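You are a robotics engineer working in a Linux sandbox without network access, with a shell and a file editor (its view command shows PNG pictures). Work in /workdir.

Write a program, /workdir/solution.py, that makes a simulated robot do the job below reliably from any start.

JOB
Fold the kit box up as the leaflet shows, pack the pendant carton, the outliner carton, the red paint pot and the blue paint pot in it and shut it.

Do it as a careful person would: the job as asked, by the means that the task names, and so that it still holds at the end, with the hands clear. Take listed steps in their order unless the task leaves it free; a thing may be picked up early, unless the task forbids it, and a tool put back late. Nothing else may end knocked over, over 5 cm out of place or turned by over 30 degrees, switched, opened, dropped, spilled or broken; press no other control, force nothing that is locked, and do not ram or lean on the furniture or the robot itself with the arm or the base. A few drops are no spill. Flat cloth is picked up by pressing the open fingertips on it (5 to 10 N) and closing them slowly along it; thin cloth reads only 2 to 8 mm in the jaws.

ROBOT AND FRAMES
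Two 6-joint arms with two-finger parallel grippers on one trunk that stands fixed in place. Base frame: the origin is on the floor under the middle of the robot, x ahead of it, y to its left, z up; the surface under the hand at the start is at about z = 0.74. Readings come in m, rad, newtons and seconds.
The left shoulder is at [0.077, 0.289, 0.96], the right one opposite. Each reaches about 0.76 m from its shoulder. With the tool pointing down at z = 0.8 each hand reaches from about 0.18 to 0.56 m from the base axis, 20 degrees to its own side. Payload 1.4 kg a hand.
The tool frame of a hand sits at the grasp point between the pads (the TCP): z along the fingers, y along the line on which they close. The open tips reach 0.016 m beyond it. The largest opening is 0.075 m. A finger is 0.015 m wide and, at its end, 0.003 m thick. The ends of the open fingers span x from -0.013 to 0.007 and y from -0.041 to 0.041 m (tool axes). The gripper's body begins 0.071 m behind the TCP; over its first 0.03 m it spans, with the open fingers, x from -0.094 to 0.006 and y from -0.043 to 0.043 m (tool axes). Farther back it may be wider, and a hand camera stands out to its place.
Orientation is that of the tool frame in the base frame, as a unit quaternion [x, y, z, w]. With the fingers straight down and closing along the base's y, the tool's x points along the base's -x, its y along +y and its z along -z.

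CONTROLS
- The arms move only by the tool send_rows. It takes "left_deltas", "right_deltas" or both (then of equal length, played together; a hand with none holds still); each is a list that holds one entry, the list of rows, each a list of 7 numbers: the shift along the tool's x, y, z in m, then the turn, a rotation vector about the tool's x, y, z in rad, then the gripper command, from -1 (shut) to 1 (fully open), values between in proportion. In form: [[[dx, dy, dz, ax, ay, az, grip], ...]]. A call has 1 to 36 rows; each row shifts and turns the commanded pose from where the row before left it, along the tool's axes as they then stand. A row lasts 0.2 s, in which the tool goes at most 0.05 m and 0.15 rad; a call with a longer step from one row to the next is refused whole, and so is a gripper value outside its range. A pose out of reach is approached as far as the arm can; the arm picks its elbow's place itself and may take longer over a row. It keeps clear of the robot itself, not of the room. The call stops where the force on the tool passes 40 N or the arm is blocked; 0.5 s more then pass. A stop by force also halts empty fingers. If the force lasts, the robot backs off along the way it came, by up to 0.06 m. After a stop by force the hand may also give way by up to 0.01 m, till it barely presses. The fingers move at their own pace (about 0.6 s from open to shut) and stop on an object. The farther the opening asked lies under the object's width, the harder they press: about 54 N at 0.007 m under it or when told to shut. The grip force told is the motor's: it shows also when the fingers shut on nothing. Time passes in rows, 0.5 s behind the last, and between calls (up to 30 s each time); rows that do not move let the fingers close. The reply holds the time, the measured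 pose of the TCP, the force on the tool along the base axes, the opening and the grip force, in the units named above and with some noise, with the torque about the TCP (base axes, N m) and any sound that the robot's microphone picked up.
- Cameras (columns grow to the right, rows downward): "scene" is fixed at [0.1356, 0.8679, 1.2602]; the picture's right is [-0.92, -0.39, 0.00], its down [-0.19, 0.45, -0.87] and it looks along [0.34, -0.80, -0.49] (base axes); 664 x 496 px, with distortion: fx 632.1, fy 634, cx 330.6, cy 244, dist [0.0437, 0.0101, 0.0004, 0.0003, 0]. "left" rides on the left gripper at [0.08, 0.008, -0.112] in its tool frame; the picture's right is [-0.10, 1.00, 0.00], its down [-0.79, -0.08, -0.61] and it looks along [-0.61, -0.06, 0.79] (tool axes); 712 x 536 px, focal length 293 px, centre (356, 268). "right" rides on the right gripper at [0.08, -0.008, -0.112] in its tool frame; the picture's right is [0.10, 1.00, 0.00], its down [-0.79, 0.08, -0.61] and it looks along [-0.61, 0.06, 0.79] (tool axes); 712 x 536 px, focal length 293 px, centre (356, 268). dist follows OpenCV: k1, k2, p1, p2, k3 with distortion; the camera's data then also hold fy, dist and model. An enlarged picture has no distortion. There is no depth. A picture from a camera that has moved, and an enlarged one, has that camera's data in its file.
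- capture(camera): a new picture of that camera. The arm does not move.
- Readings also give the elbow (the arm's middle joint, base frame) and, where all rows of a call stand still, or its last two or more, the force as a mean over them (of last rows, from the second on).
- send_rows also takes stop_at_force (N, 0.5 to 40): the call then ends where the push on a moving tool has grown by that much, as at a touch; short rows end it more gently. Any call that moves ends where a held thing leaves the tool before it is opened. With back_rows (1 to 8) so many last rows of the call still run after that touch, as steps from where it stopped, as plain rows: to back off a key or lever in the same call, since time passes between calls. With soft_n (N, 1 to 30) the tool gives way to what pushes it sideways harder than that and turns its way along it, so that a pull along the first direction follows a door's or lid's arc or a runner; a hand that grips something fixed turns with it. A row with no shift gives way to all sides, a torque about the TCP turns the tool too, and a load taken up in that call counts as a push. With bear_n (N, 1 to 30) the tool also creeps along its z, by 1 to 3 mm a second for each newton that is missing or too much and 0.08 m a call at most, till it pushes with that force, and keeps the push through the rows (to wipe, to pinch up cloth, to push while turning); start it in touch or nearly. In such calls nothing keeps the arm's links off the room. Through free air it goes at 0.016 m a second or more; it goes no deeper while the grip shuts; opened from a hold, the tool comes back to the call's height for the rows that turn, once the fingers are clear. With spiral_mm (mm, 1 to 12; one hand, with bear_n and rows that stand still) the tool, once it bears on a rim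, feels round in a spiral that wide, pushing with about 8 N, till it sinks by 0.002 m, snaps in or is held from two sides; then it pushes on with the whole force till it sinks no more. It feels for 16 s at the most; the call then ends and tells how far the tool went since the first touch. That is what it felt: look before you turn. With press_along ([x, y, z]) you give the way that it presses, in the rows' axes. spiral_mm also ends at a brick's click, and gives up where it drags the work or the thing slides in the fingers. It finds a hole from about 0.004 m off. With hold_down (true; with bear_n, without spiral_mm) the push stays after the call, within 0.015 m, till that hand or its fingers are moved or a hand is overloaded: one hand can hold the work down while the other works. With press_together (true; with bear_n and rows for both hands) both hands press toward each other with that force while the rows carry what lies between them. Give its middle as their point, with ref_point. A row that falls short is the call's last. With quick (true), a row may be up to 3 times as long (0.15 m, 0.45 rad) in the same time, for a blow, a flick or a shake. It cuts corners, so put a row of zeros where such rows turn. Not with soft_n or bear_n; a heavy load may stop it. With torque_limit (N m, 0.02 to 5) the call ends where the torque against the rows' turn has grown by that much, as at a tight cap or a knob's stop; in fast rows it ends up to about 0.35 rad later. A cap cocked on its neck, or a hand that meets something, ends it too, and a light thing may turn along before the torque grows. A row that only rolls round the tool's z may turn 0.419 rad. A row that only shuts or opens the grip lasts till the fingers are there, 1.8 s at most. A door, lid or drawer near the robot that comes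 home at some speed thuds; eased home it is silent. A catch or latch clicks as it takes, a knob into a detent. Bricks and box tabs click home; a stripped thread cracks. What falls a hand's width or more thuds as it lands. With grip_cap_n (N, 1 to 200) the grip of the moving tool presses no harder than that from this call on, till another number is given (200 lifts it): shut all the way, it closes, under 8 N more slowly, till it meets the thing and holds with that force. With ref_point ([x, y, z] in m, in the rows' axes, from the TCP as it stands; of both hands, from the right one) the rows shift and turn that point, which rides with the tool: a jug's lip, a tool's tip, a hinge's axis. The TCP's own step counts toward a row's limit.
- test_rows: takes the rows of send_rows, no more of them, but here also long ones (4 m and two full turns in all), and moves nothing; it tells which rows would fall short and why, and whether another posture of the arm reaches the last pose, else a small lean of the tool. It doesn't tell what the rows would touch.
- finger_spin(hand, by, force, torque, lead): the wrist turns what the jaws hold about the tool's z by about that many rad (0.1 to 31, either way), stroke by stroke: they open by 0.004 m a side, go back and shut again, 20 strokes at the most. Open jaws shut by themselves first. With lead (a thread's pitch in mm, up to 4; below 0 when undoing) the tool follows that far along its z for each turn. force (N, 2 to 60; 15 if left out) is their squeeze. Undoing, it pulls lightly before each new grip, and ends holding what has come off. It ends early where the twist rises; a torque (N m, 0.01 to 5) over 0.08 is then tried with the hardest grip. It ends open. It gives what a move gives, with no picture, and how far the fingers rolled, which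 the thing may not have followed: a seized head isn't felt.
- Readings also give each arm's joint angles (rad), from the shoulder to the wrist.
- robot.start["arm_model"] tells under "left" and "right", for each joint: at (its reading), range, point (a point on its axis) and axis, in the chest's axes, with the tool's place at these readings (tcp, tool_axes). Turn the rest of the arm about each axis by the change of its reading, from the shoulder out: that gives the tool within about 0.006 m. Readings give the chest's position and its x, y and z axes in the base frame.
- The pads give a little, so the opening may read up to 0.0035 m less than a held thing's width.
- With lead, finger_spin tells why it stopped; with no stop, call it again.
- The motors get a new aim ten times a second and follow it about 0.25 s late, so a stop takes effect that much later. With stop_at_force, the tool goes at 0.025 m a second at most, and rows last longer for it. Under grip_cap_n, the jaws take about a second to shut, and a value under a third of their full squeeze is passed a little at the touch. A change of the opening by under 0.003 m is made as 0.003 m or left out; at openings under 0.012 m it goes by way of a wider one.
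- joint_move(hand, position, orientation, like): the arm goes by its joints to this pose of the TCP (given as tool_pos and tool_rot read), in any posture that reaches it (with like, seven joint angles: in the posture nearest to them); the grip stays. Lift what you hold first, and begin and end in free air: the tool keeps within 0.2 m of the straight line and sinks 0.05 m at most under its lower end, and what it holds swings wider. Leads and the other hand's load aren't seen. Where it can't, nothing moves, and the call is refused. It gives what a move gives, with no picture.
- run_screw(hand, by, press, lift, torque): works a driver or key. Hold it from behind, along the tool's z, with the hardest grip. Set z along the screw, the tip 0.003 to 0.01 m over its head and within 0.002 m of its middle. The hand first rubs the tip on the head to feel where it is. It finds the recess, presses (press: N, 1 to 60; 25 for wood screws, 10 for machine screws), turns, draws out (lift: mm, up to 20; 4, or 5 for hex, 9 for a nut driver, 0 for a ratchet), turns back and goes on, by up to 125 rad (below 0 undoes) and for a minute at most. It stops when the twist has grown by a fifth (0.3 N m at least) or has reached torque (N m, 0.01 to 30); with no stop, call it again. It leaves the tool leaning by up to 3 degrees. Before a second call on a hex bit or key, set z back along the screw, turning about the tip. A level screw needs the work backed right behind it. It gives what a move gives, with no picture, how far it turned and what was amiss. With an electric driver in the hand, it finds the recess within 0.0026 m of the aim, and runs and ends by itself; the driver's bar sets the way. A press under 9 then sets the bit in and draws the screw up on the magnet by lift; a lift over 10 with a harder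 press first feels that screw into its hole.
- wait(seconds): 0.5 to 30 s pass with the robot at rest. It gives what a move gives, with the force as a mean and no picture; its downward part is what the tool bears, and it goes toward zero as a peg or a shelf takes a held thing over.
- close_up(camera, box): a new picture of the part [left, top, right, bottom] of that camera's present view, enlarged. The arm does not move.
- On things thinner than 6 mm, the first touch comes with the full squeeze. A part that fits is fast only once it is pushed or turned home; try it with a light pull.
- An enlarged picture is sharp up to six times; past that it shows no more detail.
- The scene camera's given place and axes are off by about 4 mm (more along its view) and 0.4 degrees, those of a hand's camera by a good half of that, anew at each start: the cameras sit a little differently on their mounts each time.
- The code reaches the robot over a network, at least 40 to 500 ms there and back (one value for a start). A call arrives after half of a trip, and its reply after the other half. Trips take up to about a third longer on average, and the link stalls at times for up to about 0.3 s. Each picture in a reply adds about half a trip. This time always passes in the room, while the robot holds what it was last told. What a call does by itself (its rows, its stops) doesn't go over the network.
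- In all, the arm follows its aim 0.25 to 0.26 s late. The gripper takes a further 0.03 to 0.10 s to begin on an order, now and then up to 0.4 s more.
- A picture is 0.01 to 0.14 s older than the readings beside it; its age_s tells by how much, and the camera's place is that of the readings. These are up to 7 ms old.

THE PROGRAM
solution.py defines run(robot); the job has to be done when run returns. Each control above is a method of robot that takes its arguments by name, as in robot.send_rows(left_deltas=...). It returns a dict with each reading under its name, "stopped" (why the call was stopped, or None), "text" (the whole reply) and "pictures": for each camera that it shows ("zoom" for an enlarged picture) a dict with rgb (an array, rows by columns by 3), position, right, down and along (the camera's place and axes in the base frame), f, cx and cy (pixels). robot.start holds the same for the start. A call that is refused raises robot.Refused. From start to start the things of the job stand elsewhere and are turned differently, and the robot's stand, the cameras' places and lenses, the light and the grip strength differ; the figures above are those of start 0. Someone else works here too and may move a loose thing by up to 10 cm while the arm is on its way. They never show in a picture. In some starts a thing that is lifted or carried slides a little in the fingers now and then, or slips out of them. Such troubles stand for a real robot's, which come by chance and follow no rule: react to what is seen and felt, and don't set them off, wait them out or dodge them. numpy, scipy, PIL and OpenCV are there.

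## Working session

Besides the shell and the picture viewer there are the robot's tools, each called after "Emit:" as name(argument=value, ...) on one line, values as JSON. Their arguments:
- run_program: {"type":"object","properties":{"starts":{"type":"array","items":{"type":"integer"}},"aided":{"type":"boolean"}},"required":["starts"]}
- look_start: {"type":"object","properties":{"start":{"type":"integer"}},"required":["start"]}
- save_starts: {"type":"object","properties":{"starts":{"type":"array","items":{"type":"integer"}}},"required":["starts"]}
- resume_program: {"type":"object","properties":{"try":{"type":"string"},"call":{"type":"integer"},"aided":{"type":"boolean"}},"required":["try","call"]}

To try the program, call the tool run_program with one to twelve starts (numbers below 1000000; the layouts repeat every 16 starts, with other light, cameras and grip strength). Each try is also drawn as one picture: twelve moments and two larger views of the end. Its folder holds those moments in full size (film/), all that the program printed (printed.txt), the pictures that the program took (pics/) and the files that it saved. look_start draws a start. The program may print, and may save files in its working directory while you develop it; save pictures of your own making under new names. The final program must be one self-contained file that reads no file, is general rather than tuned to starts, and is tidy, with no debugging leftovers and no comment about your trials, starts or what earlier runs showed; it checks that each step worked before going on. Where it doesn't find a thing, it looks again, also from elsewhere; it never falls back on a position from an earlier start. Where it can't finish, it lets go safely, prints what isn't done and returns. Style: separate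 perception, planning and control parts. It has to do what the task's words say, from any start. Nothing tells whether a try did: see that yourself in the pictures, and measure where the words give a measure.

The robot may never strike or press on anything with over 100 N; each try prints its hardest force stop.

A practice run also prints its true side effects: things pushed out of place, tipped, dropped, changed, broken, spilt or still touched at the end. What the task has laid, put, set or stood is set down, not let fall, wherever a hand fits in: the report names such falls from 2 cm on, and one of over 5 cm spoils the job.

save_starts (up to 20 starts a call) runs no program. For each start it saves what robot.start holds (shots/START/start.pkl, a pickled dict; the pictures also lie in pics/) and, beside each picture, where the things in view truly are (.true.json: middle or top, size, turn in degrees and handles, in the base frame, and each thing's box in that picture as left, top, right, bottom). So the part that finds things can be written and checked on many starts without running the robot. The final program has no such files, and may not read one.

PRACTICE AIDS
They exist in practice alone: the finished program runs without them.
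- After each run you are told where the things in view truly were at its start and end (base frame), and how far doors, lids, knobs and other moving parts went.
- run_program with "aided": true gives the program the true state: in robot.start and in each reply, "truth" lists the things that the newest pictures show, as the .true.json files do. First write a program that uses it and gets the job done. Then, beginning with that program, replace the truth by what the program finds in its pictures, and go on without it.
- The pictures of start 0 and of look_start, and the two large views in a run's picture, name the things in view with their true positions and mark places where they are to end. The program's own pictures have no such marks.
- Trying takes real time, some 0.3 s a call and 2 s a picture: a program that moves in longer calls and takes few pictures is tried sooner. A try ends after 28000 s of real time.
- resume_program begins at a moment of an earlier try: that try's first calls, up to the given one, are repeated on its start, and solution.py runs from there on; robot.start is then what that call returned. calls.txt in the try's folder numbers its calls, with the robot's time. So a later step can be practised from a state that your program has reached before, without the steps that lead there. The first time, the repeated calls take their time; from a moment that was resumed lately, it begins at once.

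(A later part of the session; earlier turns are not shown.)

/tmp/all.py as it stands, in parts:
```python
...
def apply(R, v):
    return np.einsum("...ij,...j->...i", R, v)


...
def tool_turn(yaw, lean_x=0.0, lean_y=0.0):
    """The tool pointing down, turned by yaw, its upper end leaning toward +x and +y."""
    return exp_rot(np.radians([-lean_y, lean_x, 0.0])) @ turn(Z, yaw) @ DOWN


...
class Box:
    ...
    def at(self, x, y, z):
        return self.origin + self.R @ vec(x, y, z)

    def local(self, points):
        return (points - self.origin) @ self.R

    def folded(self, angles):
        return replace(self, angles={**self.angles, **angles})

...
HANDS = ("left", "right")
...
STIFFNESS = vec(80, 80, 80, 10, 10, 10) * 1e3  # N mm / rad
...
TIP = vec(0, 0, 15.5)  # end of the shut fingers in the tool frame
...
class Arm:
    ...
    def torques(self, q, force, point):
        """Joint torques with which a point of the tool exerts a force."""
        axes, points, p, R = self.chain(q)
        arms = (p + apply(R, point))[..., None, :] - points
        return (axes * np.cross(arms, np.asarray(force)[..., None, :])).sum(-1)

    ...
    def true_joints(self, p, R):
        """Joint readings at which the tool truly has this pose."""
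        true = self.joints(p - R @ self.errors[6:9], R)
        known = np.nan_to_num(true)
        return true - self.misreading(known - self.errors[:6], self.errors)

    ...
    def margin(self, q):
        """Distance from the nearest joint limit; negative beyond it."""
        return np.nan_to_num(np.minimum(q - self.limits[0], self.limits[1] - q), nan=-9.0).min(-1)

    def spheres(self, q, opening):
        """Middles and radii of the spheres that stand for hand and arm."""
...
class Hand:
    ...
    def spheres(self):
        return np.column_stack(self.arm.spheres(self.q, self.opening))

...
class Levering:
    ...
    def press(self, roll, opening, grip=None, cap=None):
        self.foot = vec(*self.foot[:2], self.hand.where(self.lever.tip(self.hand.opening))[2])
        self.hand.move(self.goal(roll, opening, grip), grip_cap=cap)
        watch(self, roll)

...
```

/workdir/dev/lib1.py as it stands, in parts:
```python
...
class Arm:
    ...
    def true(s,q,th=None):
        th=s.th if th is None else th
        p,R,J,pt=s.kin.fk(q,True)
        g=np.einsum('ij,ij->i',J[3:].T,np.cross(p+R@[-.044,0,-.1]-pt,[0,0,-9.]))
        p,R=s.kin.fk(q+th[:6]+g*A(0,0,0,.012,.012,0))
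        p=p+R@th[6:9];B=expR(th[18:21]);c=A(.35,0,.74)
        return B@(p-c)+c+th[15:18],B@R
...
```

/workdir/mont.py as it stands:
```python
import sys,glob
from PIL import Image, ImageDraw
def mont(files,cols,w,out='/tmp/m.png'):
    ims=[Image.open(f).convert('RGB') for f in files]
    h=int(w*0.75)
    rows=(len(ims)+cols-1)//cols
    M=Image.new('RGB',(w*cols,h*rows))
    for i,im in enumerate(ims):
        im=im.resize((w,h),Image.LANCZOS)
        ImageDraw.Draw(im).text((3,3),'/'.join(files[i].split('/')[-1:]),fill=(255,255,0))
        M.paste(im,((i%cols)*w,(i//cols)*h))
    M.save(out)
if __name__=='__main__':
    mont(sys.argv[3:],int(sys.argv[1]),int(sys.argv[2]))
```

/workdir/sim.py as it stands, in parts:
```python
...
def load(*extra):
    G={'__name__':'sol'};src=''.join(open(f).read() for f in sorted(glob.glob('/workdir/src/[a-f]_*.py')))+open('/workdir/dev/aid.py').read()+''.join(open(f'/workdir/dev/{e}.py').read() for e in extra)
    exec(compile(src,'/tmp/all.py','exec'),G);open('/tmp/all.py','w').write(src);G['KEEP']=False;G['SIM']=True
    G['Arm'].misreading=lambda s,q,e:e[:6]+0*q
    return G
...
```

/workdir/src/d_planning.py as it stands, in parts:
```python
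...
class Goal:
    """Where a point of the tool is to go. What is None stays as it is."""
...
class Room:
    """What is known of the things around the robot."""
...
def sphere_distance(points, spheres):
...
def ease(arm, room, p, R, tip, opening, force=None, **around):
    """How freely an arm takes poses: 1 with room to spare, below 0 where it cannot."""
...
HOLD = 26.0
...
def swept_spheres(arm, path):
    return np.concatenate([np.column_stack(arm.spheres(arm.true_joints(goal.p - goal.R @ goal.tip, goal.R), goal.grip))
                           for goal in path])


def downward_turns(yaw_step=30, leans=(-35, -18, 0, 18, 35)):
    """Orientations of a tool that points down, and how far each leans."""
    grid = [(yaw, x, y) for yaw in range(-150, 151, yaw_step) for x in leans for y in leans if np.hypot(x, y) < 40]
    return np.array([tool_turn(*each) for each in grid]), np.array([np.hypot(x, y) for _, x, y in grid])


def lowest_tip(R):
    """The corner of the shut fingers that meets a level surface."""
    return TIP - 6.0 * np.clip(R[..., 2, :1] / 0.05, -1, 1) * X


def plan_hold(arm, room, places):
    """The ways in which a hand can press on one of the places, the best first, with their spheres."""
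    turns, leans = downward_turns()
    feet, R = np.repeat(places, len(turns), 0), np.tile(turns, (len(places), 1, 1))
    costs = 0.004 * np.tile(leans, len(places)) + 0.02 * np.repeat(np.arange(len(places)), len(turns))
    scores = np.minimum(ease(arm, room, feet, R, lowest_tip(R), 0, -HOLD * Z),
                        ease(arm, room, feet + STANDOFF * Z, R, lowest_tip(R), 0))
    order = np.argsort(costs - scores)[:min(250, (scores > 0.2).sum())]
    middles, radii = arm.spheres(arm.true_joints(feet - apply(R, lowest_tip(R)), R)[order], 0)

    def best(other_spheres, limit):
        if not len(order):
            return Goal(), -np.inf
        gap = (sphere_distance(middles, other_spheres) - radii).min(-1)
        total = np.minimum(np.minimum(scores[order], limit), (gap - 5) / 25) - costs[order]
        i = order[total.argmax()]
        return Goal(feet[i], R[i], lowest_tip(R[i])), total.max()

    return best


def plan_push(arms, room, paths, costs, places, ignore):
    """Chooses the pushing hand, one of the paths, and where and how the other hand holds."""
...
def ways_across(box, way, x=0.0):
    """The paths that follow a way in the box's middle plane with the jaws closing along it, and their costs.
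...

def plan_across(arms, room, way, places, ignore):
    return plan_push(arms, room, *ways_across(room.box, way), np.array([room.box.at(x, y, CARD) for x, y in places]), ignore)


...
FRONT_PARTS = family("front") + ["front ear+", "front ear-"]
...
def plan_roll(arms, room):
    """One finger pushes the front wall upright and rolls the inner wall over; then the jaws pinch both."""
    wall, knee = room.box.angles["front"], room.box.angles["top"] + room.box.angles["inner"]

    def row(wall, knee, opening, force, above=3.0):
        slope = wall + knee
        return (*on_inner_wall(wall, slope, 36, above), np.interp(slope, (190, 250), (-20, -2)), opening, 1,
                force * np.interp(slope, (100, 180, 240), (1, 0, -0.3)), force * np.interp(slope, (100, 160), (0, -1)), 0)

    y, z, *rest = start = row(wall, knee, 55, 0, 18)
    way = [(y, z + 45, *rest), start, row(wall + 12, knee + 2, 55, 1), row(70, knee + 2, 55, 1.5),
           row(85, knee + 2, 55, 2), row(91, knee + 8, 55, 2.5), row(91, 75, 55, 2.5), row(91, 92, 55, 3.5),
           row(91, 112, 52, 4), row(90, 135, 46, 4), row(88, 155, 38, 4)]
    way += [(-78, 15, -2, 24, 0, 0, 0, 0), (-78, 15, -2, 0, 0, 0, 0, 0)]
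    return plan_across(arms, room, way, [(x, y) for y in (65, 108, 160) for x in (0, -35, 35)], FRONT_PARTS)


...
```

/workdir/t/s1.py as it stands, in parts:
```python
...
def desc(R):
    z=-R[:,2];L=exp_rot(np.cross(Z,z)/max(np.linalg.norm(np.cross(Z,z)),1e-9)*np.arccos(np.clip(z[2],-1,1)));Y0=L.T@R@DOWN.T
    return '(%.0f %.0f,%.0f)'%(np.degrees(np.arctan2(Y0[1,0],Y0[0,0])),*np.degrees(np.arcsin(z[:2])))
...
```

```bash
cd /workdir; head -95 runs/041_start9/printed.txt | cut -c1-170
```

```text
wing+ left [ 54. 230.   3.] -1 20 30 0.78
 r-6 w71.4 f0.0 [-2.3 -1.7 -0.5] 0
 r-6 w52.5 f2.9 [ 7.6 -4.1 -0.5] 0
 r6 w48.6 f15.3 [ 9.6 -4.1 -0.6] 13
 r18 w45.4 f10.1 [ 5.9 -7.   0.8] 24
 r30 w44.8 f6.7 [ 0.3 -8.8  0.9] 35
 r0 w59.1 f0.0 [-1.1 -6.1 -1.2] 16
 r0 w49.4 f0.1 [-1.2 -5.6  0.1] 16
 r0 w44.7 f7.1 [-1.4 -8.3  0.5] 17
 r10 w42.5 f11.4 [-0.1 -8.5 -0.3] 28
 r20 w42.1 f9.2 [ 0.7 -8.6  1.4] 38
 r30 w41.6 f6.3 [ 0.8 -8.8  0.5] 48
 r0 w51.3 f0.1 [-0.3 -5.9 -1.5] 25
 r0 w44.9 f0.0 [-0.6 -6.  -0.1] 25
 r0 w40.6 f9.8 [-1.2 -8.3  0.5] 26
 r10 w39.8 f6.0 [-1.  -8.  -0.3] 37
 r20 w38.9 f9.3 [-0.4 -9.2  1.3] 47
 r30 w38.5 f6.5 [ 0.4 -9.5  0.6] 57
 r0 w47.0 f0.0 [-2.4 -5.  -1.7] 30
40.88099999999999 be+=65 be-=71 flap=75 s+=89 s-=89 top=79 w+=30 w-=93
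wing+ left [ 38.  230.    3.1] -1 20 30 1.17
 r2 w74.6 f0.0 [-1.4 -0.2  0.2] 30
 r2 w71.3 f0.0 [-2.   0.3 -0.5] 30
 r8 w63.0 f8.8 [ 1.2 -0.9  1. ] 41
 r13 w60.0 f5.9 [-0.7 -0.2 -0.7] 51
 r19 w55.7 f6.7 [ 0.4 -1.   0.7] 62
 r24 w31.0 f0.0 [-1.6 -3.2  0.6] 101
 r30 w17.4 f0.0 [-0.8 -3.2  0.4] 120
be+=65 be-=71 flap=75 s+=89 s-=89 top=79 w+=71 w-=93
mark wing+ 650 t=1115
plan left 0.61 x[-0.5 -0.9  0. ] z[ 0.  0. -1.] hold [  -0. -108.    3.] x[-1.  -0.1  0. ] z[-0.   0.6 -0.8]
be+=74 be-=71 front=90 inner=100 s+=89 s-=89 top=79 w+=71 w-=93
plan left 0.49 x[-0.4 -0.9  0. ] z[ 0.  0. -1.] hold [  -0. -108.    3.] x[-1.  -0.2  0. ] z[-0.   0.3 -1. ]
be+=74 be-=72 front=90 fe+=90 fe-=90 inner=101 s-=89 top=78 w-=93
mark back ears 691 t=1212
plan left 0.75 x[-0.9  0.1 -0.3] z[ 0.3  0.3 -0.9] hold [-25. -10.   3.] x[-1. -0.  0.] z[ 0.  0. -1.]
  [  0 295  24] e [-1  0  3] F [ 1 -1 -2] sl [1 0] [0 0] lid=-0 flap=75 be-=72
  [  0 295  24] e [-1  0  1] F [0 0 2] sl [1 0] [0 0] lid=-0 flap=76 be-=72
  [  0 294  32] e [-1  0 -1] F [0 0 1] sl [0 0] [0 0] lid=1 flap=76 be-=72
  [  0 278  86] e [ 0 -2 -1] F [0 0 2] sl [1 0] [0 0] lid=8 flap=75 be-=72
  [  0 252 131] e [ 0 -6 -1] F [0 1 5] sl [0 0] [0 0] lid=25 flap=68 be-=72
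  [  0 220 171] e [  0 -10  -7] F [0 2 8] sl [1 0] [1 0] lid=42 flap=50 be-=73
  [  0 180 202] e [  1  -9 -10] F [ 0  2 12] sl [1 0] [1 0] lid=55 flap=34 be-=74
  [  0 134 222] e [ 1 -1 -5] F [ 1  1 10] sl [3 1] [2 1] back=54 flap=31 be-=86
  [  0 187 197] e [ 5 -6  2] F [0 3 6] sl [2 1] [3 1] lid=20 flap=44 be-=85
  [  0 231 156] e [ 6 -4  3] F [0 2 3] sl [3 1] [3 1] lid=21 flap=61 be-=81
  [  0 231 156] e [ 7 -2  3] F [0 1 2] sl [3 1] [3 1] lid=22 flap=61 be-=79
  [  0 213 194] e [5 2 3] F [-1  0  2] sl [3 1] [3 1] back=21 flap=61 be-=79
be-=79 flap=61 front=90 fe-=90 inner=102 lid=22 s+=88 s-=88 top=76 w-=93
mark lifted 728 t=1274
1.00 1.00
  [ 20 251  85] e [-4  0 -1] F [1 1 2] sl [-1  0] [0 1] lid=22 flap=61 w+=71 w-=93
  [ 20 215 126] e [-1 -3  2] F [1 0 1] sl [0 0] [0 1] lid=34 flap=61 w+=71 w-=93
  [ 20 131 173] e [0 1 1] F [ 0 -2 -2] sl [-1 -1] [1 2] lid=60 flap=61 w+=71 w-=93
  [ 20  93 157] e [-1 -1  3] F [ 0 -1 -2] sl [-2 -1] [0 0] lid=77 flap=61 w+=71 w-=93
  [ 20  66 130] e [-1  0 13] F [ 1 -5 -5] sl [-2 -2] [ 1 -2] back=42 lid=74 flap=61 w+=71 w-=93
  [ 20  56 107] e [ -4 -12   3] F [ 1 -1 -3] sl [-1 -2] [ 1 -2] back=44 lid=91 flap=60 w+=63 w-=115
  [ 20  45 100] e [-4 -4 -1] F [ 1 -1 -4] sl [-1 -2] [ 1 -2] back=42 lid=98 flap=60 w+=56 w-=114
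  [20 38 94] e [-4 -2 -1] F [ 1  0 -4] sl [-1 -2] [ 1 -2] back=42 lid=103 flap=60 w+=48 w-=113
  [20 33 87] e [-4  3  3] F [ 1 -2 -5] sl [-1 -2] [ 1 -2] back=40 lid=106 flap=60 w+=43 w-=112
  [20 29 81] e [-4  7  3] F [ 2 -5 -6] sl [-1 -2] [ 1 -2] back=35 lid=112 flap=60 w+=35 w-=112
  [   0 -135   60] e [-2 -3 -3] F [0 0 1] sl [-1 -2] [  2 -13] back=30 lid=116 w+=34 w-=111
  [   0 -135  115] e [-1 -3 -2] F [ 0  1 -1] sl [-1 -2] [  2 -13] back=30 lid=116 flap=60 w+=33 w-=111
  [  0 -90 119] e [-2 -1 -1] F [ 0 -1  1] sl [-1 -2] [  2 -14] back=30 lid=116 flap=60 w+=33 w-=111
  [  0 -81 106] e [-1 -1  1] F [ 0 -1  0] sl [-1 -2] [  2 -14] back=29 lid=116 flap=60 w+=33 w-=111
  [  0 -69  95] e [1 1 1] F [0 0 0] sl [-1 -2] [  2 -14] back=29 lid=117 flap=60 w+=32 w-=110
  [20 30 82] e [-2 -1  0] F [ 1 -4 -5] sl [-1 -2] [  3 -15] back=29 lid=117 flap=60 w+=32 w-=110
  [  0 -59  93] e [1 4 4] F [0 0 1] sl [-2 -1] [  3 -15] back=29 lid=117 flap=60 w+=32 w-=110
  [20 29 79] e [ 2 -8  2] F [ 1 -3 -5] sl [-1 -2] [  6 -25] back=28 lid=117 flap=62 w+=33 w-=109
  [  0 -62  85] e [ 6 -3  4] F [-1  0  0] sl [ 2 -8] [  6 -25] back=28 lid=118 flap=64 w+=32 w-=109
  [20 27 75] e [ 3 -8  5] F [ 1 -2 -6] sl [-1 -2] [  6 -26] back=28 lid=118 flap=64 w+=30 w-=109
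  [  0 -66  75] e [-1 -5  2] F [ 0 -1 -1] sl [ 3 -8] [  6 -26] back=28 lid=118 flap=61 w+=30 w-=109
  [20 26 71] e [ 3 -9  7] F [ 1 -1 -7] sl [-1 -2] [  6 -28] back=28 lid=119 flap=61 w+=25 w-=108
  [  0 -68  68] e [ 2 -6  2] F [-1 -1 -1] sl [ 3 -9] [  6 -28] back=28 lid=119 flap=61 w+=23 w-=107
  [20 25 68] e [ 3 -9 10] F [ 1 -1 -9] sl [-1 -2] [  6 -28] back=28 lid=119 flap=61 w+=18 w-=107
  [  0 -70  60] e [ 2 -9  0] F [-1  0 -2] sl [ 3 -9] [  6 -28] back=28 lid=120 flap=61 w+=15 w-=106
  [20 24 62] e [ 3 -9 14] F [  1  -1 -11] sl [-1 -2] [  6 -28] back=28 lid=120 flap=61 w+=11 w-=106
  [   0 -100   95] e [  0 -11  -2] F [ 0 -1 -1] sl [ 3 -9] [  6 -28] back=29 lid=120 flap=61 w+=8 w-=105
  [  0 -60 105] e [ 1 -9  0] F [ 0 -1  1] sl [ 3 -9] [  6 -28] back=29 lid=120 flap=61 w+=7 w-=105
  [  0 -55  66] e [  2 -14  -3] F [0 0 0] sl [ 3 -9] [  6 -28] back=29 lid=121 flap=68 w+=5 w-=105
  [  0 -55  55] e [  0 -17 -13] F [ 0 -1  1] sl [ 3 -9] [  6 -28] back=29 lid=121 flap=65 w+=-1 w-=104
  [  0 -60 110] e [  5 -17  -2] F [-1  1  1] sl [ 3 -9] [  7 -28] back=29 lid=121 flap=9 w+=-0 w-=104
back=26 flap=34 front=90 fe-=90 inner=103 lid=76 s+=90 s-=88 top=76 w+=18 w-=93
mark shut 800 t=1358
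```

View /workdir/runs/041_start9/film.png

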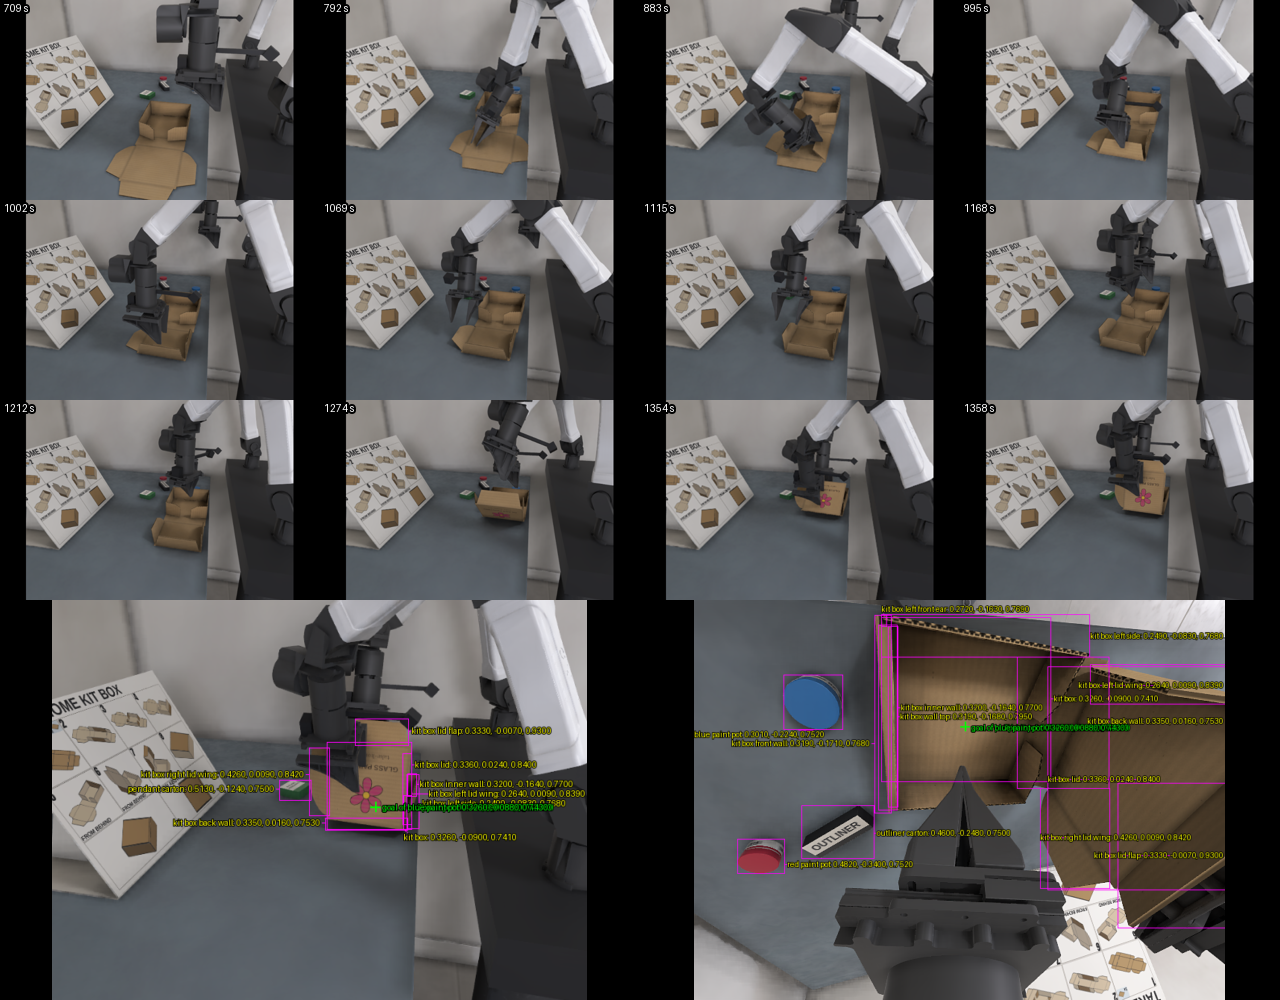

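```bash
cd /workdir; cat v.sh; ls runs/041_start9/pics | head -70 | tr '\n' ' '; python3 - <<'E'
import pickle,numpy as np
D=pickle.load(open('runs/041_start9/data.pkl','rb'))
for s in D['shots'][:36]:
    t={x['name']:x for x in s['truth']}
    print(s['n'],s['cam'],t.get('kit box',{}).get('centre'),t.get('kit box',{}).get('yaw'),t.get('kit box lid',{}).get('centre'))
E
```

```text
#!/bin/bash
# v.sh cols width first [count] : montage of the newest run's pictures
d=${RUN:-$(ls -d runs/* | tail -1)}
python3 mont.py $1 $2 $(ls $d/pics/*${PAT}*.png | tail -n +$3 | head -n ${4:-99})
636_scene.json 636_scene.png 637_scene.json 637_scene.png 644_left.json 644_left.png 646_left.json 646_left.png 648_left.json 648_left.png 650_left.json 650_left.png 652_left.json 652_left.png 655_left.json 655_left.png 657_left.json 657_left.png 659_left.json 659_left.png 661_left.json 661_left.png 663_left.json 663_left.png 665_left.json 665_left.png 668_left.json 668_left.png 670_left.json 670_left.png 672_left.json 672_left.png 674_left.json 674_left.png 676_left.json 676_left.png 679_left.json 679_left.png 682_left.json 682_left.png 684_scene.json 684_scene.png 685_scene.json 685_scene.png 694_left.json 694_left.png 696_left.json 696_left.png 698_left.json 698_left.png 700_left.json 700_left.png 702_left.json 702_left.png 704_left.json 704_left.png 706_left.json 706_left.png 710_scene.json 710_scene.png 711_scene.json 711_scene.png 731_scene.json 731_scene.png 732_scene.json 732_scene.png 751_scene.json 751_scene.png 752_scene.json 752_scene.png 578 scene [0.354, 0.0, 0.742] -3.0 [0.365, 0.211, 0.741]
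585 left [0.354, -0.002, 0.742] -3.0 [0.366, 0.209, 0.741]
587 left [0.357, -0.001, 0.742] -4.0 [0.37, 0.209, 0.741]
589 left [0.356, -0.001, 0.742] -4.0 [0.37, 0.209, 0.741]
591 left [0.347, -0.002, 0.742] -4.0 [0.363, 0.208, 0.741]
593 left [0.34, -0.004, 0.742] -4.0 [0.356, 0.207, 0.741]
596 left [0.339, -0.004, 0.742] -4.0 [0.355, 0.207, 0.741]
598 left [0.339, -0.004, 0.742] -4.0 [0.355, 0.207, 0.741]
600 left [0.339, -0.004, 0.742] -4.0 [0.355, 0.207, 0.741]
602 left [0.339, -0.004, 0.742] -4.0 [0.355, 0.207, 0.741]
604 left [0.339, -0.004, 0.742] -4.0 [0.355, 0.207, 0.741]
606 left [0.339, -0.004, 0.742] -4.0 [0.355, 0.207, 0.741]
609 left [0.339, -0.004, 0.742] -4.0 [0.354, 0.206, 0.741]
611 left [0.339, -0.004, 0.742] -4.0 [0.354, 0.206, 0.741]
613 left [0.339, -0.004, 0.742] -4.0 [0.354, 0.206, 0.741]
615 left [0.339, -0.004, 0.742] -4.0 [0.354, 0.206, 0.741]
617 left [0.339, -0.005, 0.742] -4.0 [0.354, 0.206, 0.741]
619 left [0.339, -0.005, 0.742] -4.0 [0.354, 0.206, 0.741]
622 left [0.339, -0.005, 0.742] -4.0 [0.353, 0.206, 0.741]
624 scene [0.339, -0.005, 0.742] -4.0 [0.353, 0.206, 0.741]
625 scene [0.339, -0.005, 0.742] -4.0 [0.353, 0.206, 0.741]
634 left [0.339, -0.005, 0.742] -4.0 [0.353, 0.206, 0.741]
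636 left [0.339, -0.005, 0.742] -4.0 [0.353, 0.206, 0.741]
638 left [0.339, -0.005, 0.742] -4.0 [0.353, 0.206, 0.741]
640 left [0.339, -0.005, 0.742] -4.0 [0.353, 0.206, 0.741]
642 left [0.338, -0.005, 0.742] -4.0 [0.352, 0.206, 0.741]
644 left [0.334, -0.007, 0.742] -3.0 [0.346, 0.204, 0.741]
646 left [0.333, -0.007, 0.742] -3.0 [0.346, 0.204, 0.741]
650 scene [0.332, -0.008, 0.742] -3.0 [0.344, 0.203, 0.741]
651 scene [0.332, -0.008, 0.742] -3.0 [0.344, 0.203, 0.741]
671 scene [0.328, -0.028, 0.741] -9.0 [0.36, 0.181, 0.741]
672 scene [0.328, -0.028, 0.741] -9.0 [0.36, 0.181, 0.741]
691 scene [0.321, -0.05, 0.741] -1.0 None
692 scene [0.321, -0.05, 0.741] -1.0 None
703 scene [0.321, -0.05, 0.741] -1.0 [0.326, 0.161, 0.742]
705 scene [0.321, -0.05, 0.741] -1.0 [0.326, 0.161, 0.741]
```

```bash
cd /workdir; ls -la --time-style=full-iso runs | tail -45 | awk '{print $7,$9}' | cut -c1-8,19- | tr '\n' ' '; python3 - <<'E'
import json,glob
for k in range(16):
    T={}
    for f in glob.glob(f'shots/{k}/pics/*.true.json'):
        d=json.load(open(f))
        for t in (d if isinstance(d,list) else d.get('things',d)): T[t['name']]=t
    print(k,'; '.join(f"{n} {[round(v*1e3) for v in t.get('centre',t.get('top',[0]))[:2]]} {t.get('yaw')}" for n,t in sorted(T.items()) if not n.startswith('kit box ')))
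E
```

```text
  19:10:41 . 17:48:44 .. 15:04:36 002_start1 15:05:25 003_start7 15:07:14 004_start7 15:09:55 005_start9 15:12:40 006_start9 15:14:06 007_start9 15:15:32 008_start9 15:18:57 009_start18 15:19:00 009_start9 15:25:00 010_start9 15:27:17 011_start9 15:29:03 012_start9 15:31:26 013_start9 15:36:50 014_start9 15:39:22 015_start9 15:44:50 016_start9 15:48:44 017_start9 16:00:13 018_start9 16:12:23 019_start9 16:24:29 020_start9 16:31:05 021_start9 16:35:31 022_start9 16:38:56 023_start9 16:43:46 024_start9 16:50:13 025_start9 17:11:01 026_start9 17:34:31 027_start9 17:57:15 028_start9 18:02:06 029_start9 18:04:16 030_start9 18:08:17 031_start9 18:16:47 032_start9 18:19:45 033_start9 18:22:28 034_start9 18:25:04 035_start9 18:27:45 036_start9 18:30:09 037_start9 18:33:40 038_start9 18:35:37 039_start9 18:56:22 040_start9 19:17:09 041_start9 0 blue paint pot [330, -154] -10.0; kit box [390, 134] -17.0; outliner carton [446, -129] -173.0; pendant carton [564, -222] -150.0; red paint pot [590, -5] 13.0
1 blue paint pot [598, -253] -165.0; kit box [444, -22] 3.0; outliner carton [489, -314] 147.0; pendant carton [312, -241] 121.0; red paint pot [315, -370] -9.0
2 blue paint pot [240, -404] -111.0; kit box [353, 21] 6.0; outliner carton [425, -324] 69.0; pendant carton [511, -253] -118.0; red paint pot [300, -248] 129.0
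3 blue paint pot [640, -234] -90.0; kit box [476, 111] 11.0; outliner carton [503, -137] 15.0; pendant carton [465, -229] 135.0; red paint pot [488, -309] -92.0
4 blue paint pot [543, -153] 22.0; kit box [327, 160] -4.0; outliner carton [422, -104] 100.0; pendant carton [490, 3] 132.0; red paint pot [301, -139] -104.0
5 blue paint pot [298, -151] -107.0; kit box [489, 150] 12.0; outliner carton [482, -213] 164.0; pendant carton [624, -257] 83.0; red paint pot [315, -49] -123.0
6 blue paint pot [491, -184] -90.0; kit box [419, 52] 30.0; outliner carton [389, -195] -139.0; pendant carton [592, -243] -132.0; red paint pot [241, -331] 29.0
7 blue paint pot [321, -140] -171.0; kit box [458, 154] 0.0; outliner carton [403, -282] -3.0; pendant carton [467, -142] -23.0; red paint pot [269, 54] 173.0
8 blue paint pot [471, -435] -120.0; kit box [436, 82] 164.0; outliner carton [332, -347] 82.0; pendant carton [544, -275] 136.0; red paint pot [407, -347] -13.0
9 blue paint pot [301, -224] -71.0; kit box [352, 36] 2.0; outliner carton [460, -248] 120.0; pendant carton [513, -124] -108.0; red paint pot [482, -340] 46.0
10 blue paint pot [252, 17] 84.0; kit box [324, 196] 79.0; outliner carton [375, -13] -2.0; pendant carton [501, 17] -64.0; red paint pot [557, 269] -132.0
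11 blue paint pot [471, -167] -46.0; kit box [450, 180] 39.0; outliner carton [337, 26] 131.0; pendant carton [583, -75] -94.0; red paint pot [662, -46] 57.0
12 blue paint pot [285, -202] -153.0; kit box [388, 133] -33.0; outliner carton [569, -236] -131.0; pendant carton [377, -260] 34.0; red paint pot [358, -175] -16.0
13 blue paint pot [356, -256] -105.0; kit box [481, -54] 10.0; outliner carton [444, -366] 154.0; pendant carton [617, -298] -176.0; red paint pot [590, -379] -123.0
14 blue paint pot [243, -253] -8.0; kit box [343, 113] -29.0; outliner carton [483, -174] 30.0; pendant carton [319, -325] 14.0; red paint pot [240, -160] -21.0
15 blue paint pot [579, -286] 83.0; kit box [491, 7] -23.0; outliner carton [358, -311] -156.0; pendant carton [368, -182] -115.0; red paint pot [659, -175] -70.0
```

```bash
cd /workdir; python3 mont.py 4 400 $(for k in $(seq 0 15); do ls shots/$k/pics/*scene.png; done)
```

```text
(no output)
```

View /tmp/m.png

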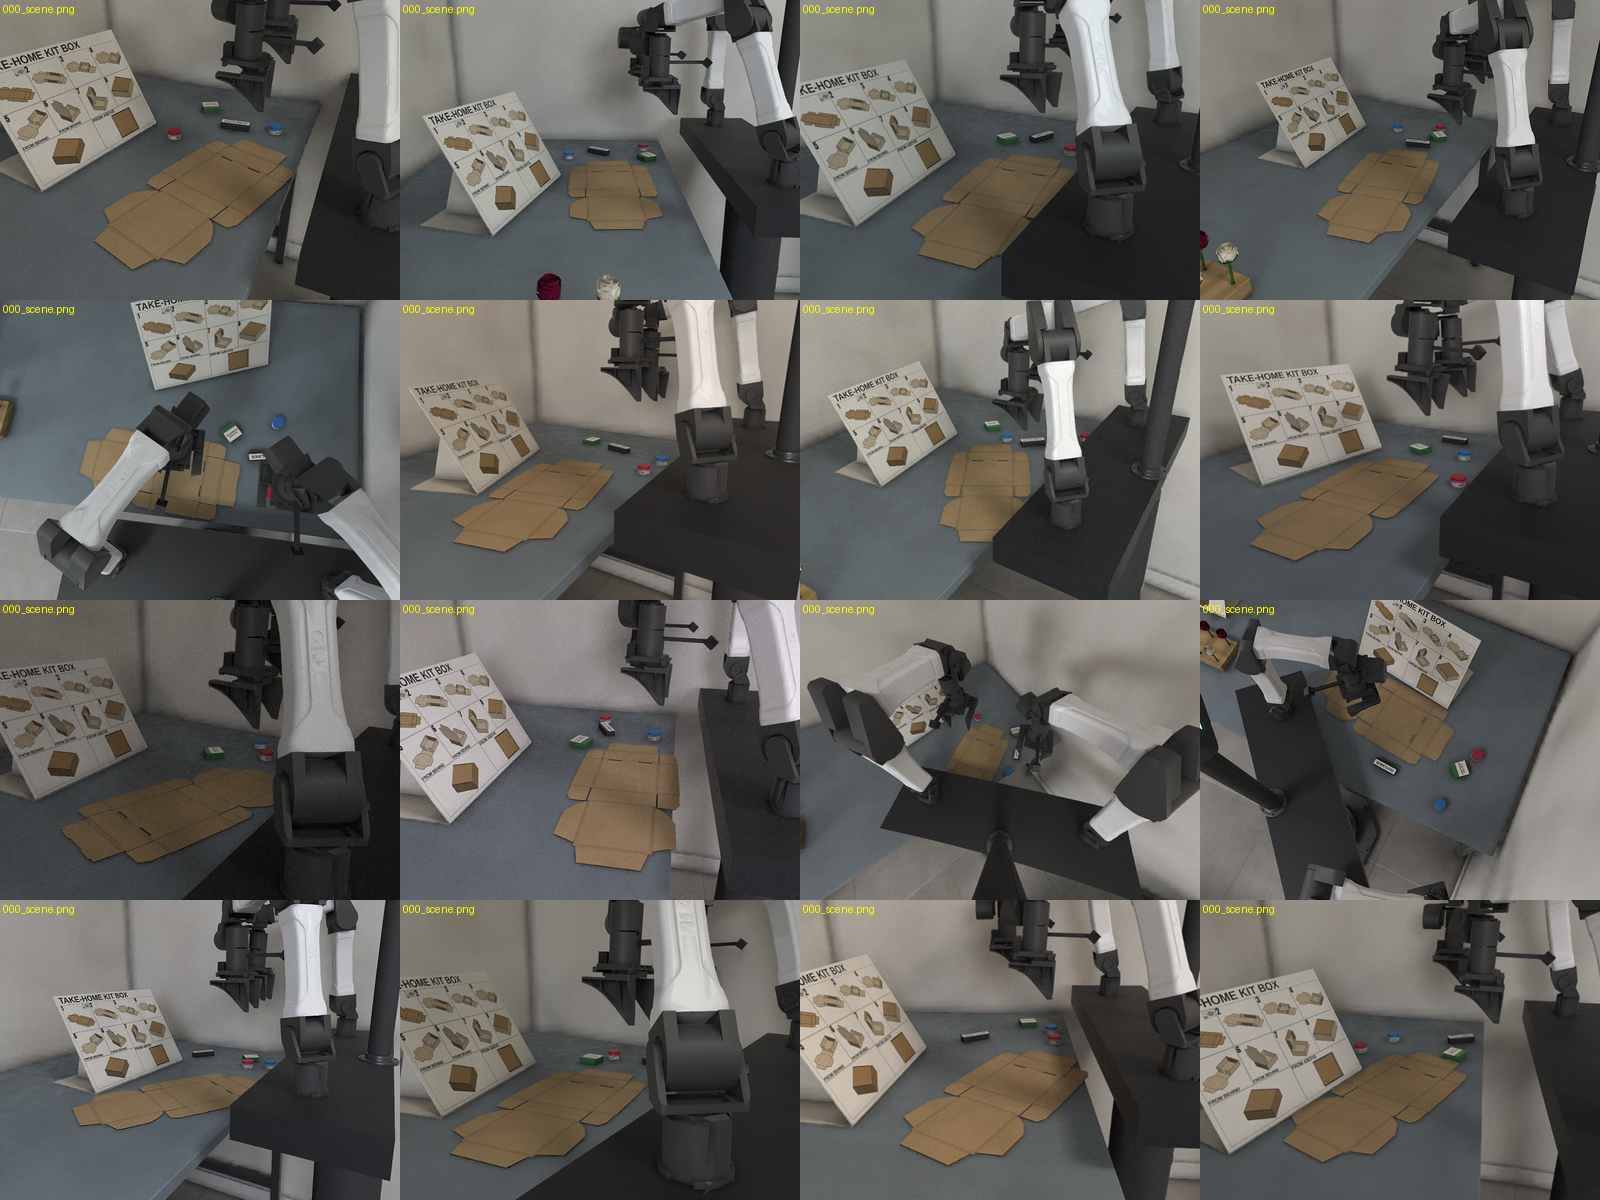

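```bash
cd /workdir; cat ortho.py; python3 - <<'E'
import pickle,numpy as np,cv2
ims=[]
for k in (10,11,4,15,8,13):
    st=pickle.load(open(f'shots/{k}/start.pkl','rb'))
    xs=np.arange(950,50,-2.);ys=np.arange(650,-600,-2.);P=np.stack([*np.meshgrid(xs,ys,indexing='ij'),np.full((len(xs),len(ys)),740.)],-1)/1e3
    pic=st['pictures']['scene'];d=P-pic['position'];z=d@np.array(pic['along']);x=d@np.array(pic['right'])/z;y=d@np.array(pic['down'])/z
    D=pic.get('dist',[0]*5);r=x*x+y*y;g=1+D[0]*r+D[1]*r*r
    im=cv2.remap(pic['rgb'],(x*g*pic['f']+pic['cx']).astype(np.float32),(y*g*pic.get('fy',pic['f'])+pic['cy']).astype(np.float32),1)
    im=np.clip(im*1.5,0,255).astype(np.uint8)
    for v in range(100,1000,100): cv2.line(im,(0,(950-v)//2),(700,(950-v)//2),(255,255,0) if v==400 else (90,90,0),1)
    for v in range(-600,700,100): cv2.line(im,((650-v)//2,0),((650-v)//2,500),(255,255,0) if v==0 else (90,90,0),1)
    cv2.putText(im,str(k),(5,20),0,.7,(255,0,0),2);ims.append(im[...,::-1])
cv2.imwrite('/tmp/m.png',np.vstack([np.hstack(ims[i:i+2]) for i in (0,2,4)]))
E
```

```text
import numpy as np, cv2, pickle, json
def proj(cam,P):
    d=P-np.array(cam['position'])
    x=d@np.array(cam['right']);y=d@np.array(cam['down']);z=d@np.array(cam['along'])
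    ok=z>1e-3; z=np.where(ok,z,1)
    x=x/z;y=y/z
    if cam.get('dist') is not None:
        k1,k2,p1,p2,k3=cam['dist'];r2=x*x+y*y;ok&=r2<1
        f=1+k1*r2+k2*r2*r2+k3*r2**3
        x,y=x*f+2*p1*x*y+p2*(r2+2*x*x),y*f+p1*(r2+2*y*y)+2*p2*x*y
    return np.where(ok,cam['f']*x+cam['cx'],-99),np.where(ok,cam.get('fy',cam['f'])*y+cam['cy'],-99)
if __name__=='__main__':
    res=0.0028
    ys=np.arange(0.7,-0.65,-res);xs=np.arange(1.0,0.0,-res)
    Y,X=np.meshgrid(ys,xs)
    P=np.stack([X,Y,np.full_like(X,0.742)],-1)
    out=[]
    for s in range(16):
        d=pickle.load(open(f'shots/{s}/start.pkl','rb'))
        im=np.zeros(X.shape+(3,),np.uint8)
        best=np.zeros(X.shape)
        for c in ['scene','right','left']:
            cam=d['pictures'][c]
            u,v=proj(cam,P)
            w=cv2.remap(cam['rgb'],u.astype('f'),v.astype('f'),cv2.INTER_LINEAR)
            ok=(u>0)&(v>0)&(u<cam['rgb'].shape[1]-1)&(v<cam['rgb'].shape[0]-1)
            if c!='scene': ok&=(v<235)|((v<350)&((u<100)|(u>600)|((u>285)&(u<425))))
            g=w.max(-1)>55
            if c!='scene': ok&=g
            im[ok]=w[ok]
        for x in np.arange(0.2,1.0,0.2): 
            r=int((1.0-x)/res);im[r,::4]=(255,255,0)
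        for y in np.arange(-0.6,0.7,0.2):
            r=int((0.7-y)/res);im[::4,r]=(255,255,0) if abs(y)>0.01 else (255,0,0)
        cv2.putText(im,str(s),(5,25),0,1,(255,255,255),2)
        out.append(im)
    M=np.vstack([np.hstack(out[i*4:i*4+4]) for i in range(4)])
    cv2.imwrite('/tmp/m.png',M[...,::-1])
```

View /tmp/m.png

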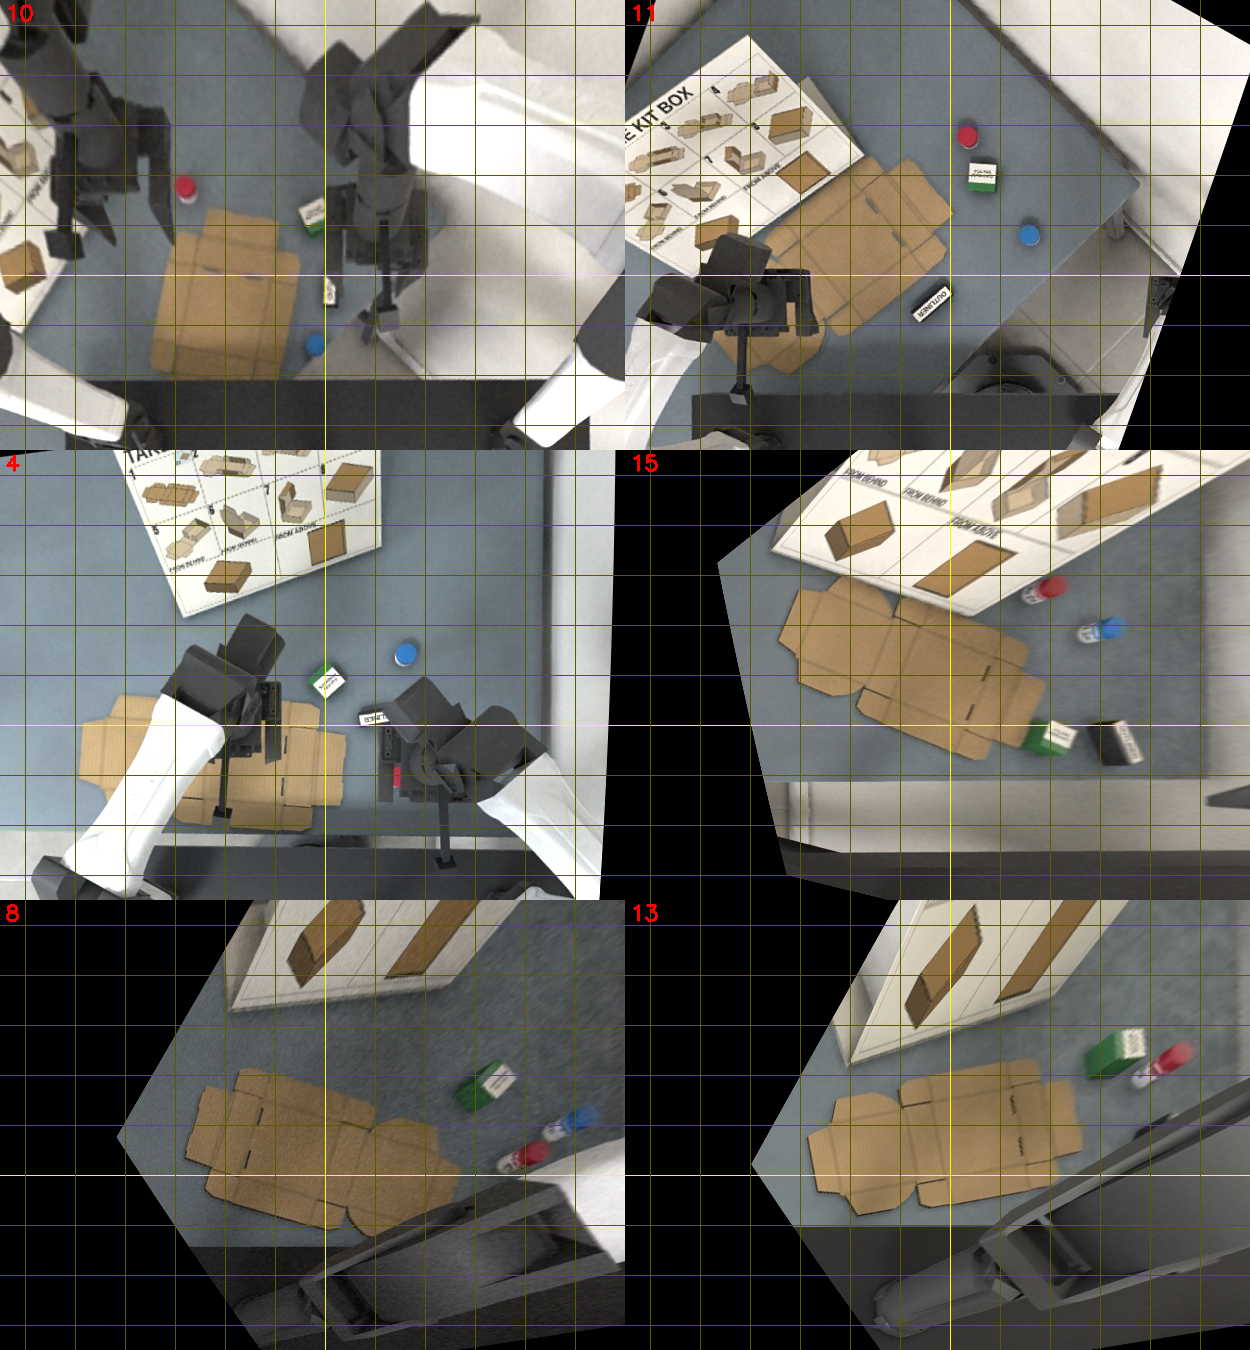

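```bash
cd /workdir; python3 - <<'E'
s=open('src/d_planning.py').read()
s=s.replace('''def plan_hold(arm, room, places):
    """The ways in which a hand can press on one of the places, the best first, with their spheres."""
    turns, leans = downward_turns()
''','''def plan_hold(arm, room, places, turns_and_leans=None, force=HOLD):
    """The ways in which a hand can press on one of the places. Gives a function that chooses among them."""
    turns, leans = turns_and_leans or downward_turns()
''').replace("ease(arm, room, feet, R, lowest_tip(R), 0, -HOLD * Z),","ease(arm, room, feet, R, lowest_tip(R), 0, -force * Z),")
s=s.replace('''    middles, radii = arm.spheres(arm.true_joints(feet - apply(R, lowest_tip(R)), R)[order], 0)
''','''    q = arm.true_joints(feet - apply(R, lowest_tip(R)), R)[order]
    commanded = q + arm.torques(q, -force * Z, TIP) / STIFFNESS  # the robot keeps these poses apart, too
    middles, radii = arm.spheres(np.stack([q, commanded], 1), 0)
''').replace("gap = (sphere_distance(middles, other_spheres) - radii).min(-1)\n","gap = ((sphere_distance(middles, other_spheres) - radii).min(-1) + (0, 8)).min(-1)\n")
s=s.replace('''def plan_across(arms, room, way, places, ignore):
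    return plan_push(arms, room, *ways_across(room.box, way), np''','''def plan_across(arms, room, way, places, ignore, x=0.0):
    return plan_push(arms, room, *ways_across(room.box, way, x), np''')
s=s.replace('''    return plan_across(arms, room, way, [(x, y) for y in (65, 108, 160) for x in (0, -35, 35)], FRONT_PARTS)
''','''    return plan_across(arms, room, way, [(x, y) for y in (65, 108, 160) for x in (0, -35, 35)], FRONT_PARTS, -48)


@dataclass
class Latching:
    """One hand rolls the inner wall over and pinches it; the other presses on the wall's top till the tabs click."""
    roll: Push
    press: Goal
    score: float


def plan_latch(arms, room):
    roll = plan_roll(arms, room)
    if roll.score < 0:
        return Latching(roll, Goal(), roll.score)
    box = room.box.folded({"front": 90, "top": 70, "inner": 110, "side+": 89, "side-": 89, "front ear+": 90, "front ear-": 90})
    ridge = box.at(np.sign(box.R[0, 0]) * 56, -74.5, 59.5)
    choose = plan_hold(arms[HANDS[roll.hand == "left"]], replace(room, box=box), ridge[None],
                       downward_turns(10, (-10, -5, 0, 5, 10)), 32)
    return Latching(roll, *choose(swept_spheres(arms[roll.hand], roll.path[-1:]) - (0, 0, 0, 10), roll.score))
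''')
open('src/d_planning.py','w').write(s)
E
cat > /tmp/w.py <<'E'
import sys;sys.path.insert(0,'/workdir/t')
from s1 import *
ang={n+s:v for s in '+-' for n,v in (('side',78),('front ear',88),('back ear',90))}|{'front':44,'top':5,'inner':50}
def f(pose):
    t=time.time();B=box(*pose,ang);room=Room(B);p=plan_latch(A,room)
    return '%s roll %s %.2f %s hold %s| press %.2f %s %.1fs'%(pose,p.roll.hand,p.roll.score,p.roll.path and desc(p.roll.path[-1].R),p.roll.holder.p is not None and B.local(p.roll.holder.p),p.score,p.press.R is not None and desc(p.press.R),time.time()-t)
for r in Pool(2).map(f,[(383,112,0),(370,110,0),(370,70,0),(370,40,0),(350,110,0),(400,110,0),(380,150,0),(380,110,20),(380,110,40),(380,70,20),(380,110,-20),(420,110,30),(380,-110,180)]): print(r)
E
python3 /tmp/w.py
```

```text
(383, 112, 0) roll right 0.94 (0 -0,-2) hold [  0. 108.   3.]| press -0.54 (50 10,10) 3.0s
(370, 110, 0) roll right 0.94 (0 -0,-2) hold [  0. 108.   3.]| press -0.58 (50 10,10) 2.5s
(370, 70, 0) roll right 0.94 (0 -0,-2) hold [  0. 108.   3.]| press -0.61 (50 10,10) 2.7s
(370, 40, 0) roll right 0.94 (0 -0,-2) hold [  0. 108.   3.]| press -0.63 (60 10,10) 2.5s
(350, 110, 0) roll right 0.94 (0 -0,-2) hold [  0. 108.   3.]| press -0.48 (20 -5,-10) 1.6s
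(400, 110, 0) roll right 0.94 (0 -0,-2) hold [  0. 108.   3.]| press -0.56 (50 10,10) 2.8s
(380, 150, 0) roll right 0.94 (0 -0,-2) hold [  0. 108.   3.]| press -0.51 (50 10,5) 2.7s
(380, 110, 20) roll right 0.94 (20 1,-2) hold [ -0. 108.   3.]| press -0.83 (80 10,10) 2.4s
(380, 110, 40) roll right 0.88 (40 -6,-8) hold [ -0. 108.   3.]| press 0.11 (0 -0,10) 1.8s
(380, 70, 20) roll right 0.94 (20 1,-2) hold [ -0. 108.   3.]| press -0.83 (80 10,5) 2.3s
(380, 110, -20) roll right 0.94 (-20 -1,-2) hold [  0. 108.   3.]| press -0.44 (40 5,10) 2.9s
(420, 110, 30) roll right 0.88 (30 -8,-7) hold [ -0. 108.   3.]| press -0.19 (-10 -5,10) 1.9s
(380, -110, 180) roll left 0.94 (-0 0,2) hold [ -0. 108.   3.]| press -0.55 (-50 10,-10) 2.3s
```

```bash
cd /workdir; cat > /tmp/w.py <<'E'
import sys;sys.path.insert(0,'/workdir/t')
from s1 import *
B=box(383,112,0,{})
for aside in(-15,-20,-28):
  S=swept_spheres(A['right'],[Goal(B.at(-52,-76,20),tool_turn(0,aside,0),TIP,0)])
  for T in [(60,8,6),(50,10,10),(40,10,10),(70,10,5),(20,10,10)]:
    a=A['left'];R=tool_turn(*T);q=a.true_joints(B.at(56,-74,59.5)-R@TIP,R);c=q+a.torques(q,-32*Z,TIP)/STIFFNESS
    m,r=a.spheres(np.stack([q,c]),0);g=sphere_distance(m,S)-r;print(aside,T,g.min(-1),g.argmin(-1),a.margin(q),a.margin(c),c-q)
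E
python3 /tmp/w.py
```

```text
-15 (60, 8, 6) [19.3 -1. ] [56 72] 0.39390872780758746 0.4690582005427366 [ 0.   0.2  0.1 -0.1  0.2  0. ]
-15 (50, 10, 10) [ 22.3 -15.4] [68 68] 0.36895785653631363 0.47670157908073363 [ 0.   0.2  0.1 -0.1  0.3  0. ]
-15 (40, 10, 10) [ 12.3 -23.2] [68 68] 0.3362775474723334 0.46525255133010557 [ 0.   0.2  0.1 -0.1  0.3 -0. ]
-15 (70, 10, 5) [19.5 -2. ] [56 72] 0.34591502686934117 0.3785763155860684 [ 0.   0.2  0.1 -0.1  0.2  0. ]
-15 (20, 10, 10) [-11.2 -26.7] [68 68] 0.2689732712673605 0.4329773037100866 [ 0.   0.2  0.1 -0.2  0.2 -0. ]
-20 (60, 8, 6) [27.8  4.1] [56 68] 0.39390872780758746 0.4690582005427366 [ 0.   0.2  0.1 -0.1  0.2  0. ]
-20 (50, 10, 10) [26.4 -9.2] [68 68] 0.36895785653631363 0.47670157908073363 [ 0.   0.2  0.1 -0.1  0.3  0. ]
-20 (40, 10, 10) [ 15.  -17.7] [68 68] 0.3362775474723334 0.46525255133010557 [ 0.   0.2  0.1 -0.1  0.3 -0. ]
-20 (70, 10, 5) [27.9  4.5] [56 72] 0.34591502686934117 0.3785763155860684 [ 0.   0.2  0.1 -0.1  0.2  0. ]
-20 (20, 10, 10) [ -2.1 -22.9] [68 68] 0.2689732712673605 0.4329773037100866 [ 0.   0.2  0.1 -0.2  0.2 -0. ]
-28 (60, 8, 6) [43.6 13.3] [56 68] 0.39390872780758746 0.4690582005427366 [ 0.   0.2  0.1 -0.1  0.2  0. ]
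-28 (50, 10, 10) [38.4  1.7] [68 68] 0.36895785653631363 0.47670157908073363 [ 0.   0.2  0.1 -0.1  0.3  0. ]
-28 (40, 10, 10) [25.8 -7. ] [68 68] 0.3362775474723334 0.46525255133010557 [ 0.   0.2  0.1 -0.1  0.3 -0. ]
-28 (70, 10, 5) [43.2 22.4] [56 72] 0.34591502686934117 0.3785763155860684 [ 0.   0.2  0.1 -0.1  0.2  0. ]
-28 (20, 10, 10) [  7.  -15.5] [68 68] 0.2689732712673605 0.4329773037100866 [ 0.   0.2  0.1 -0.2  0.2 -0. ]
```

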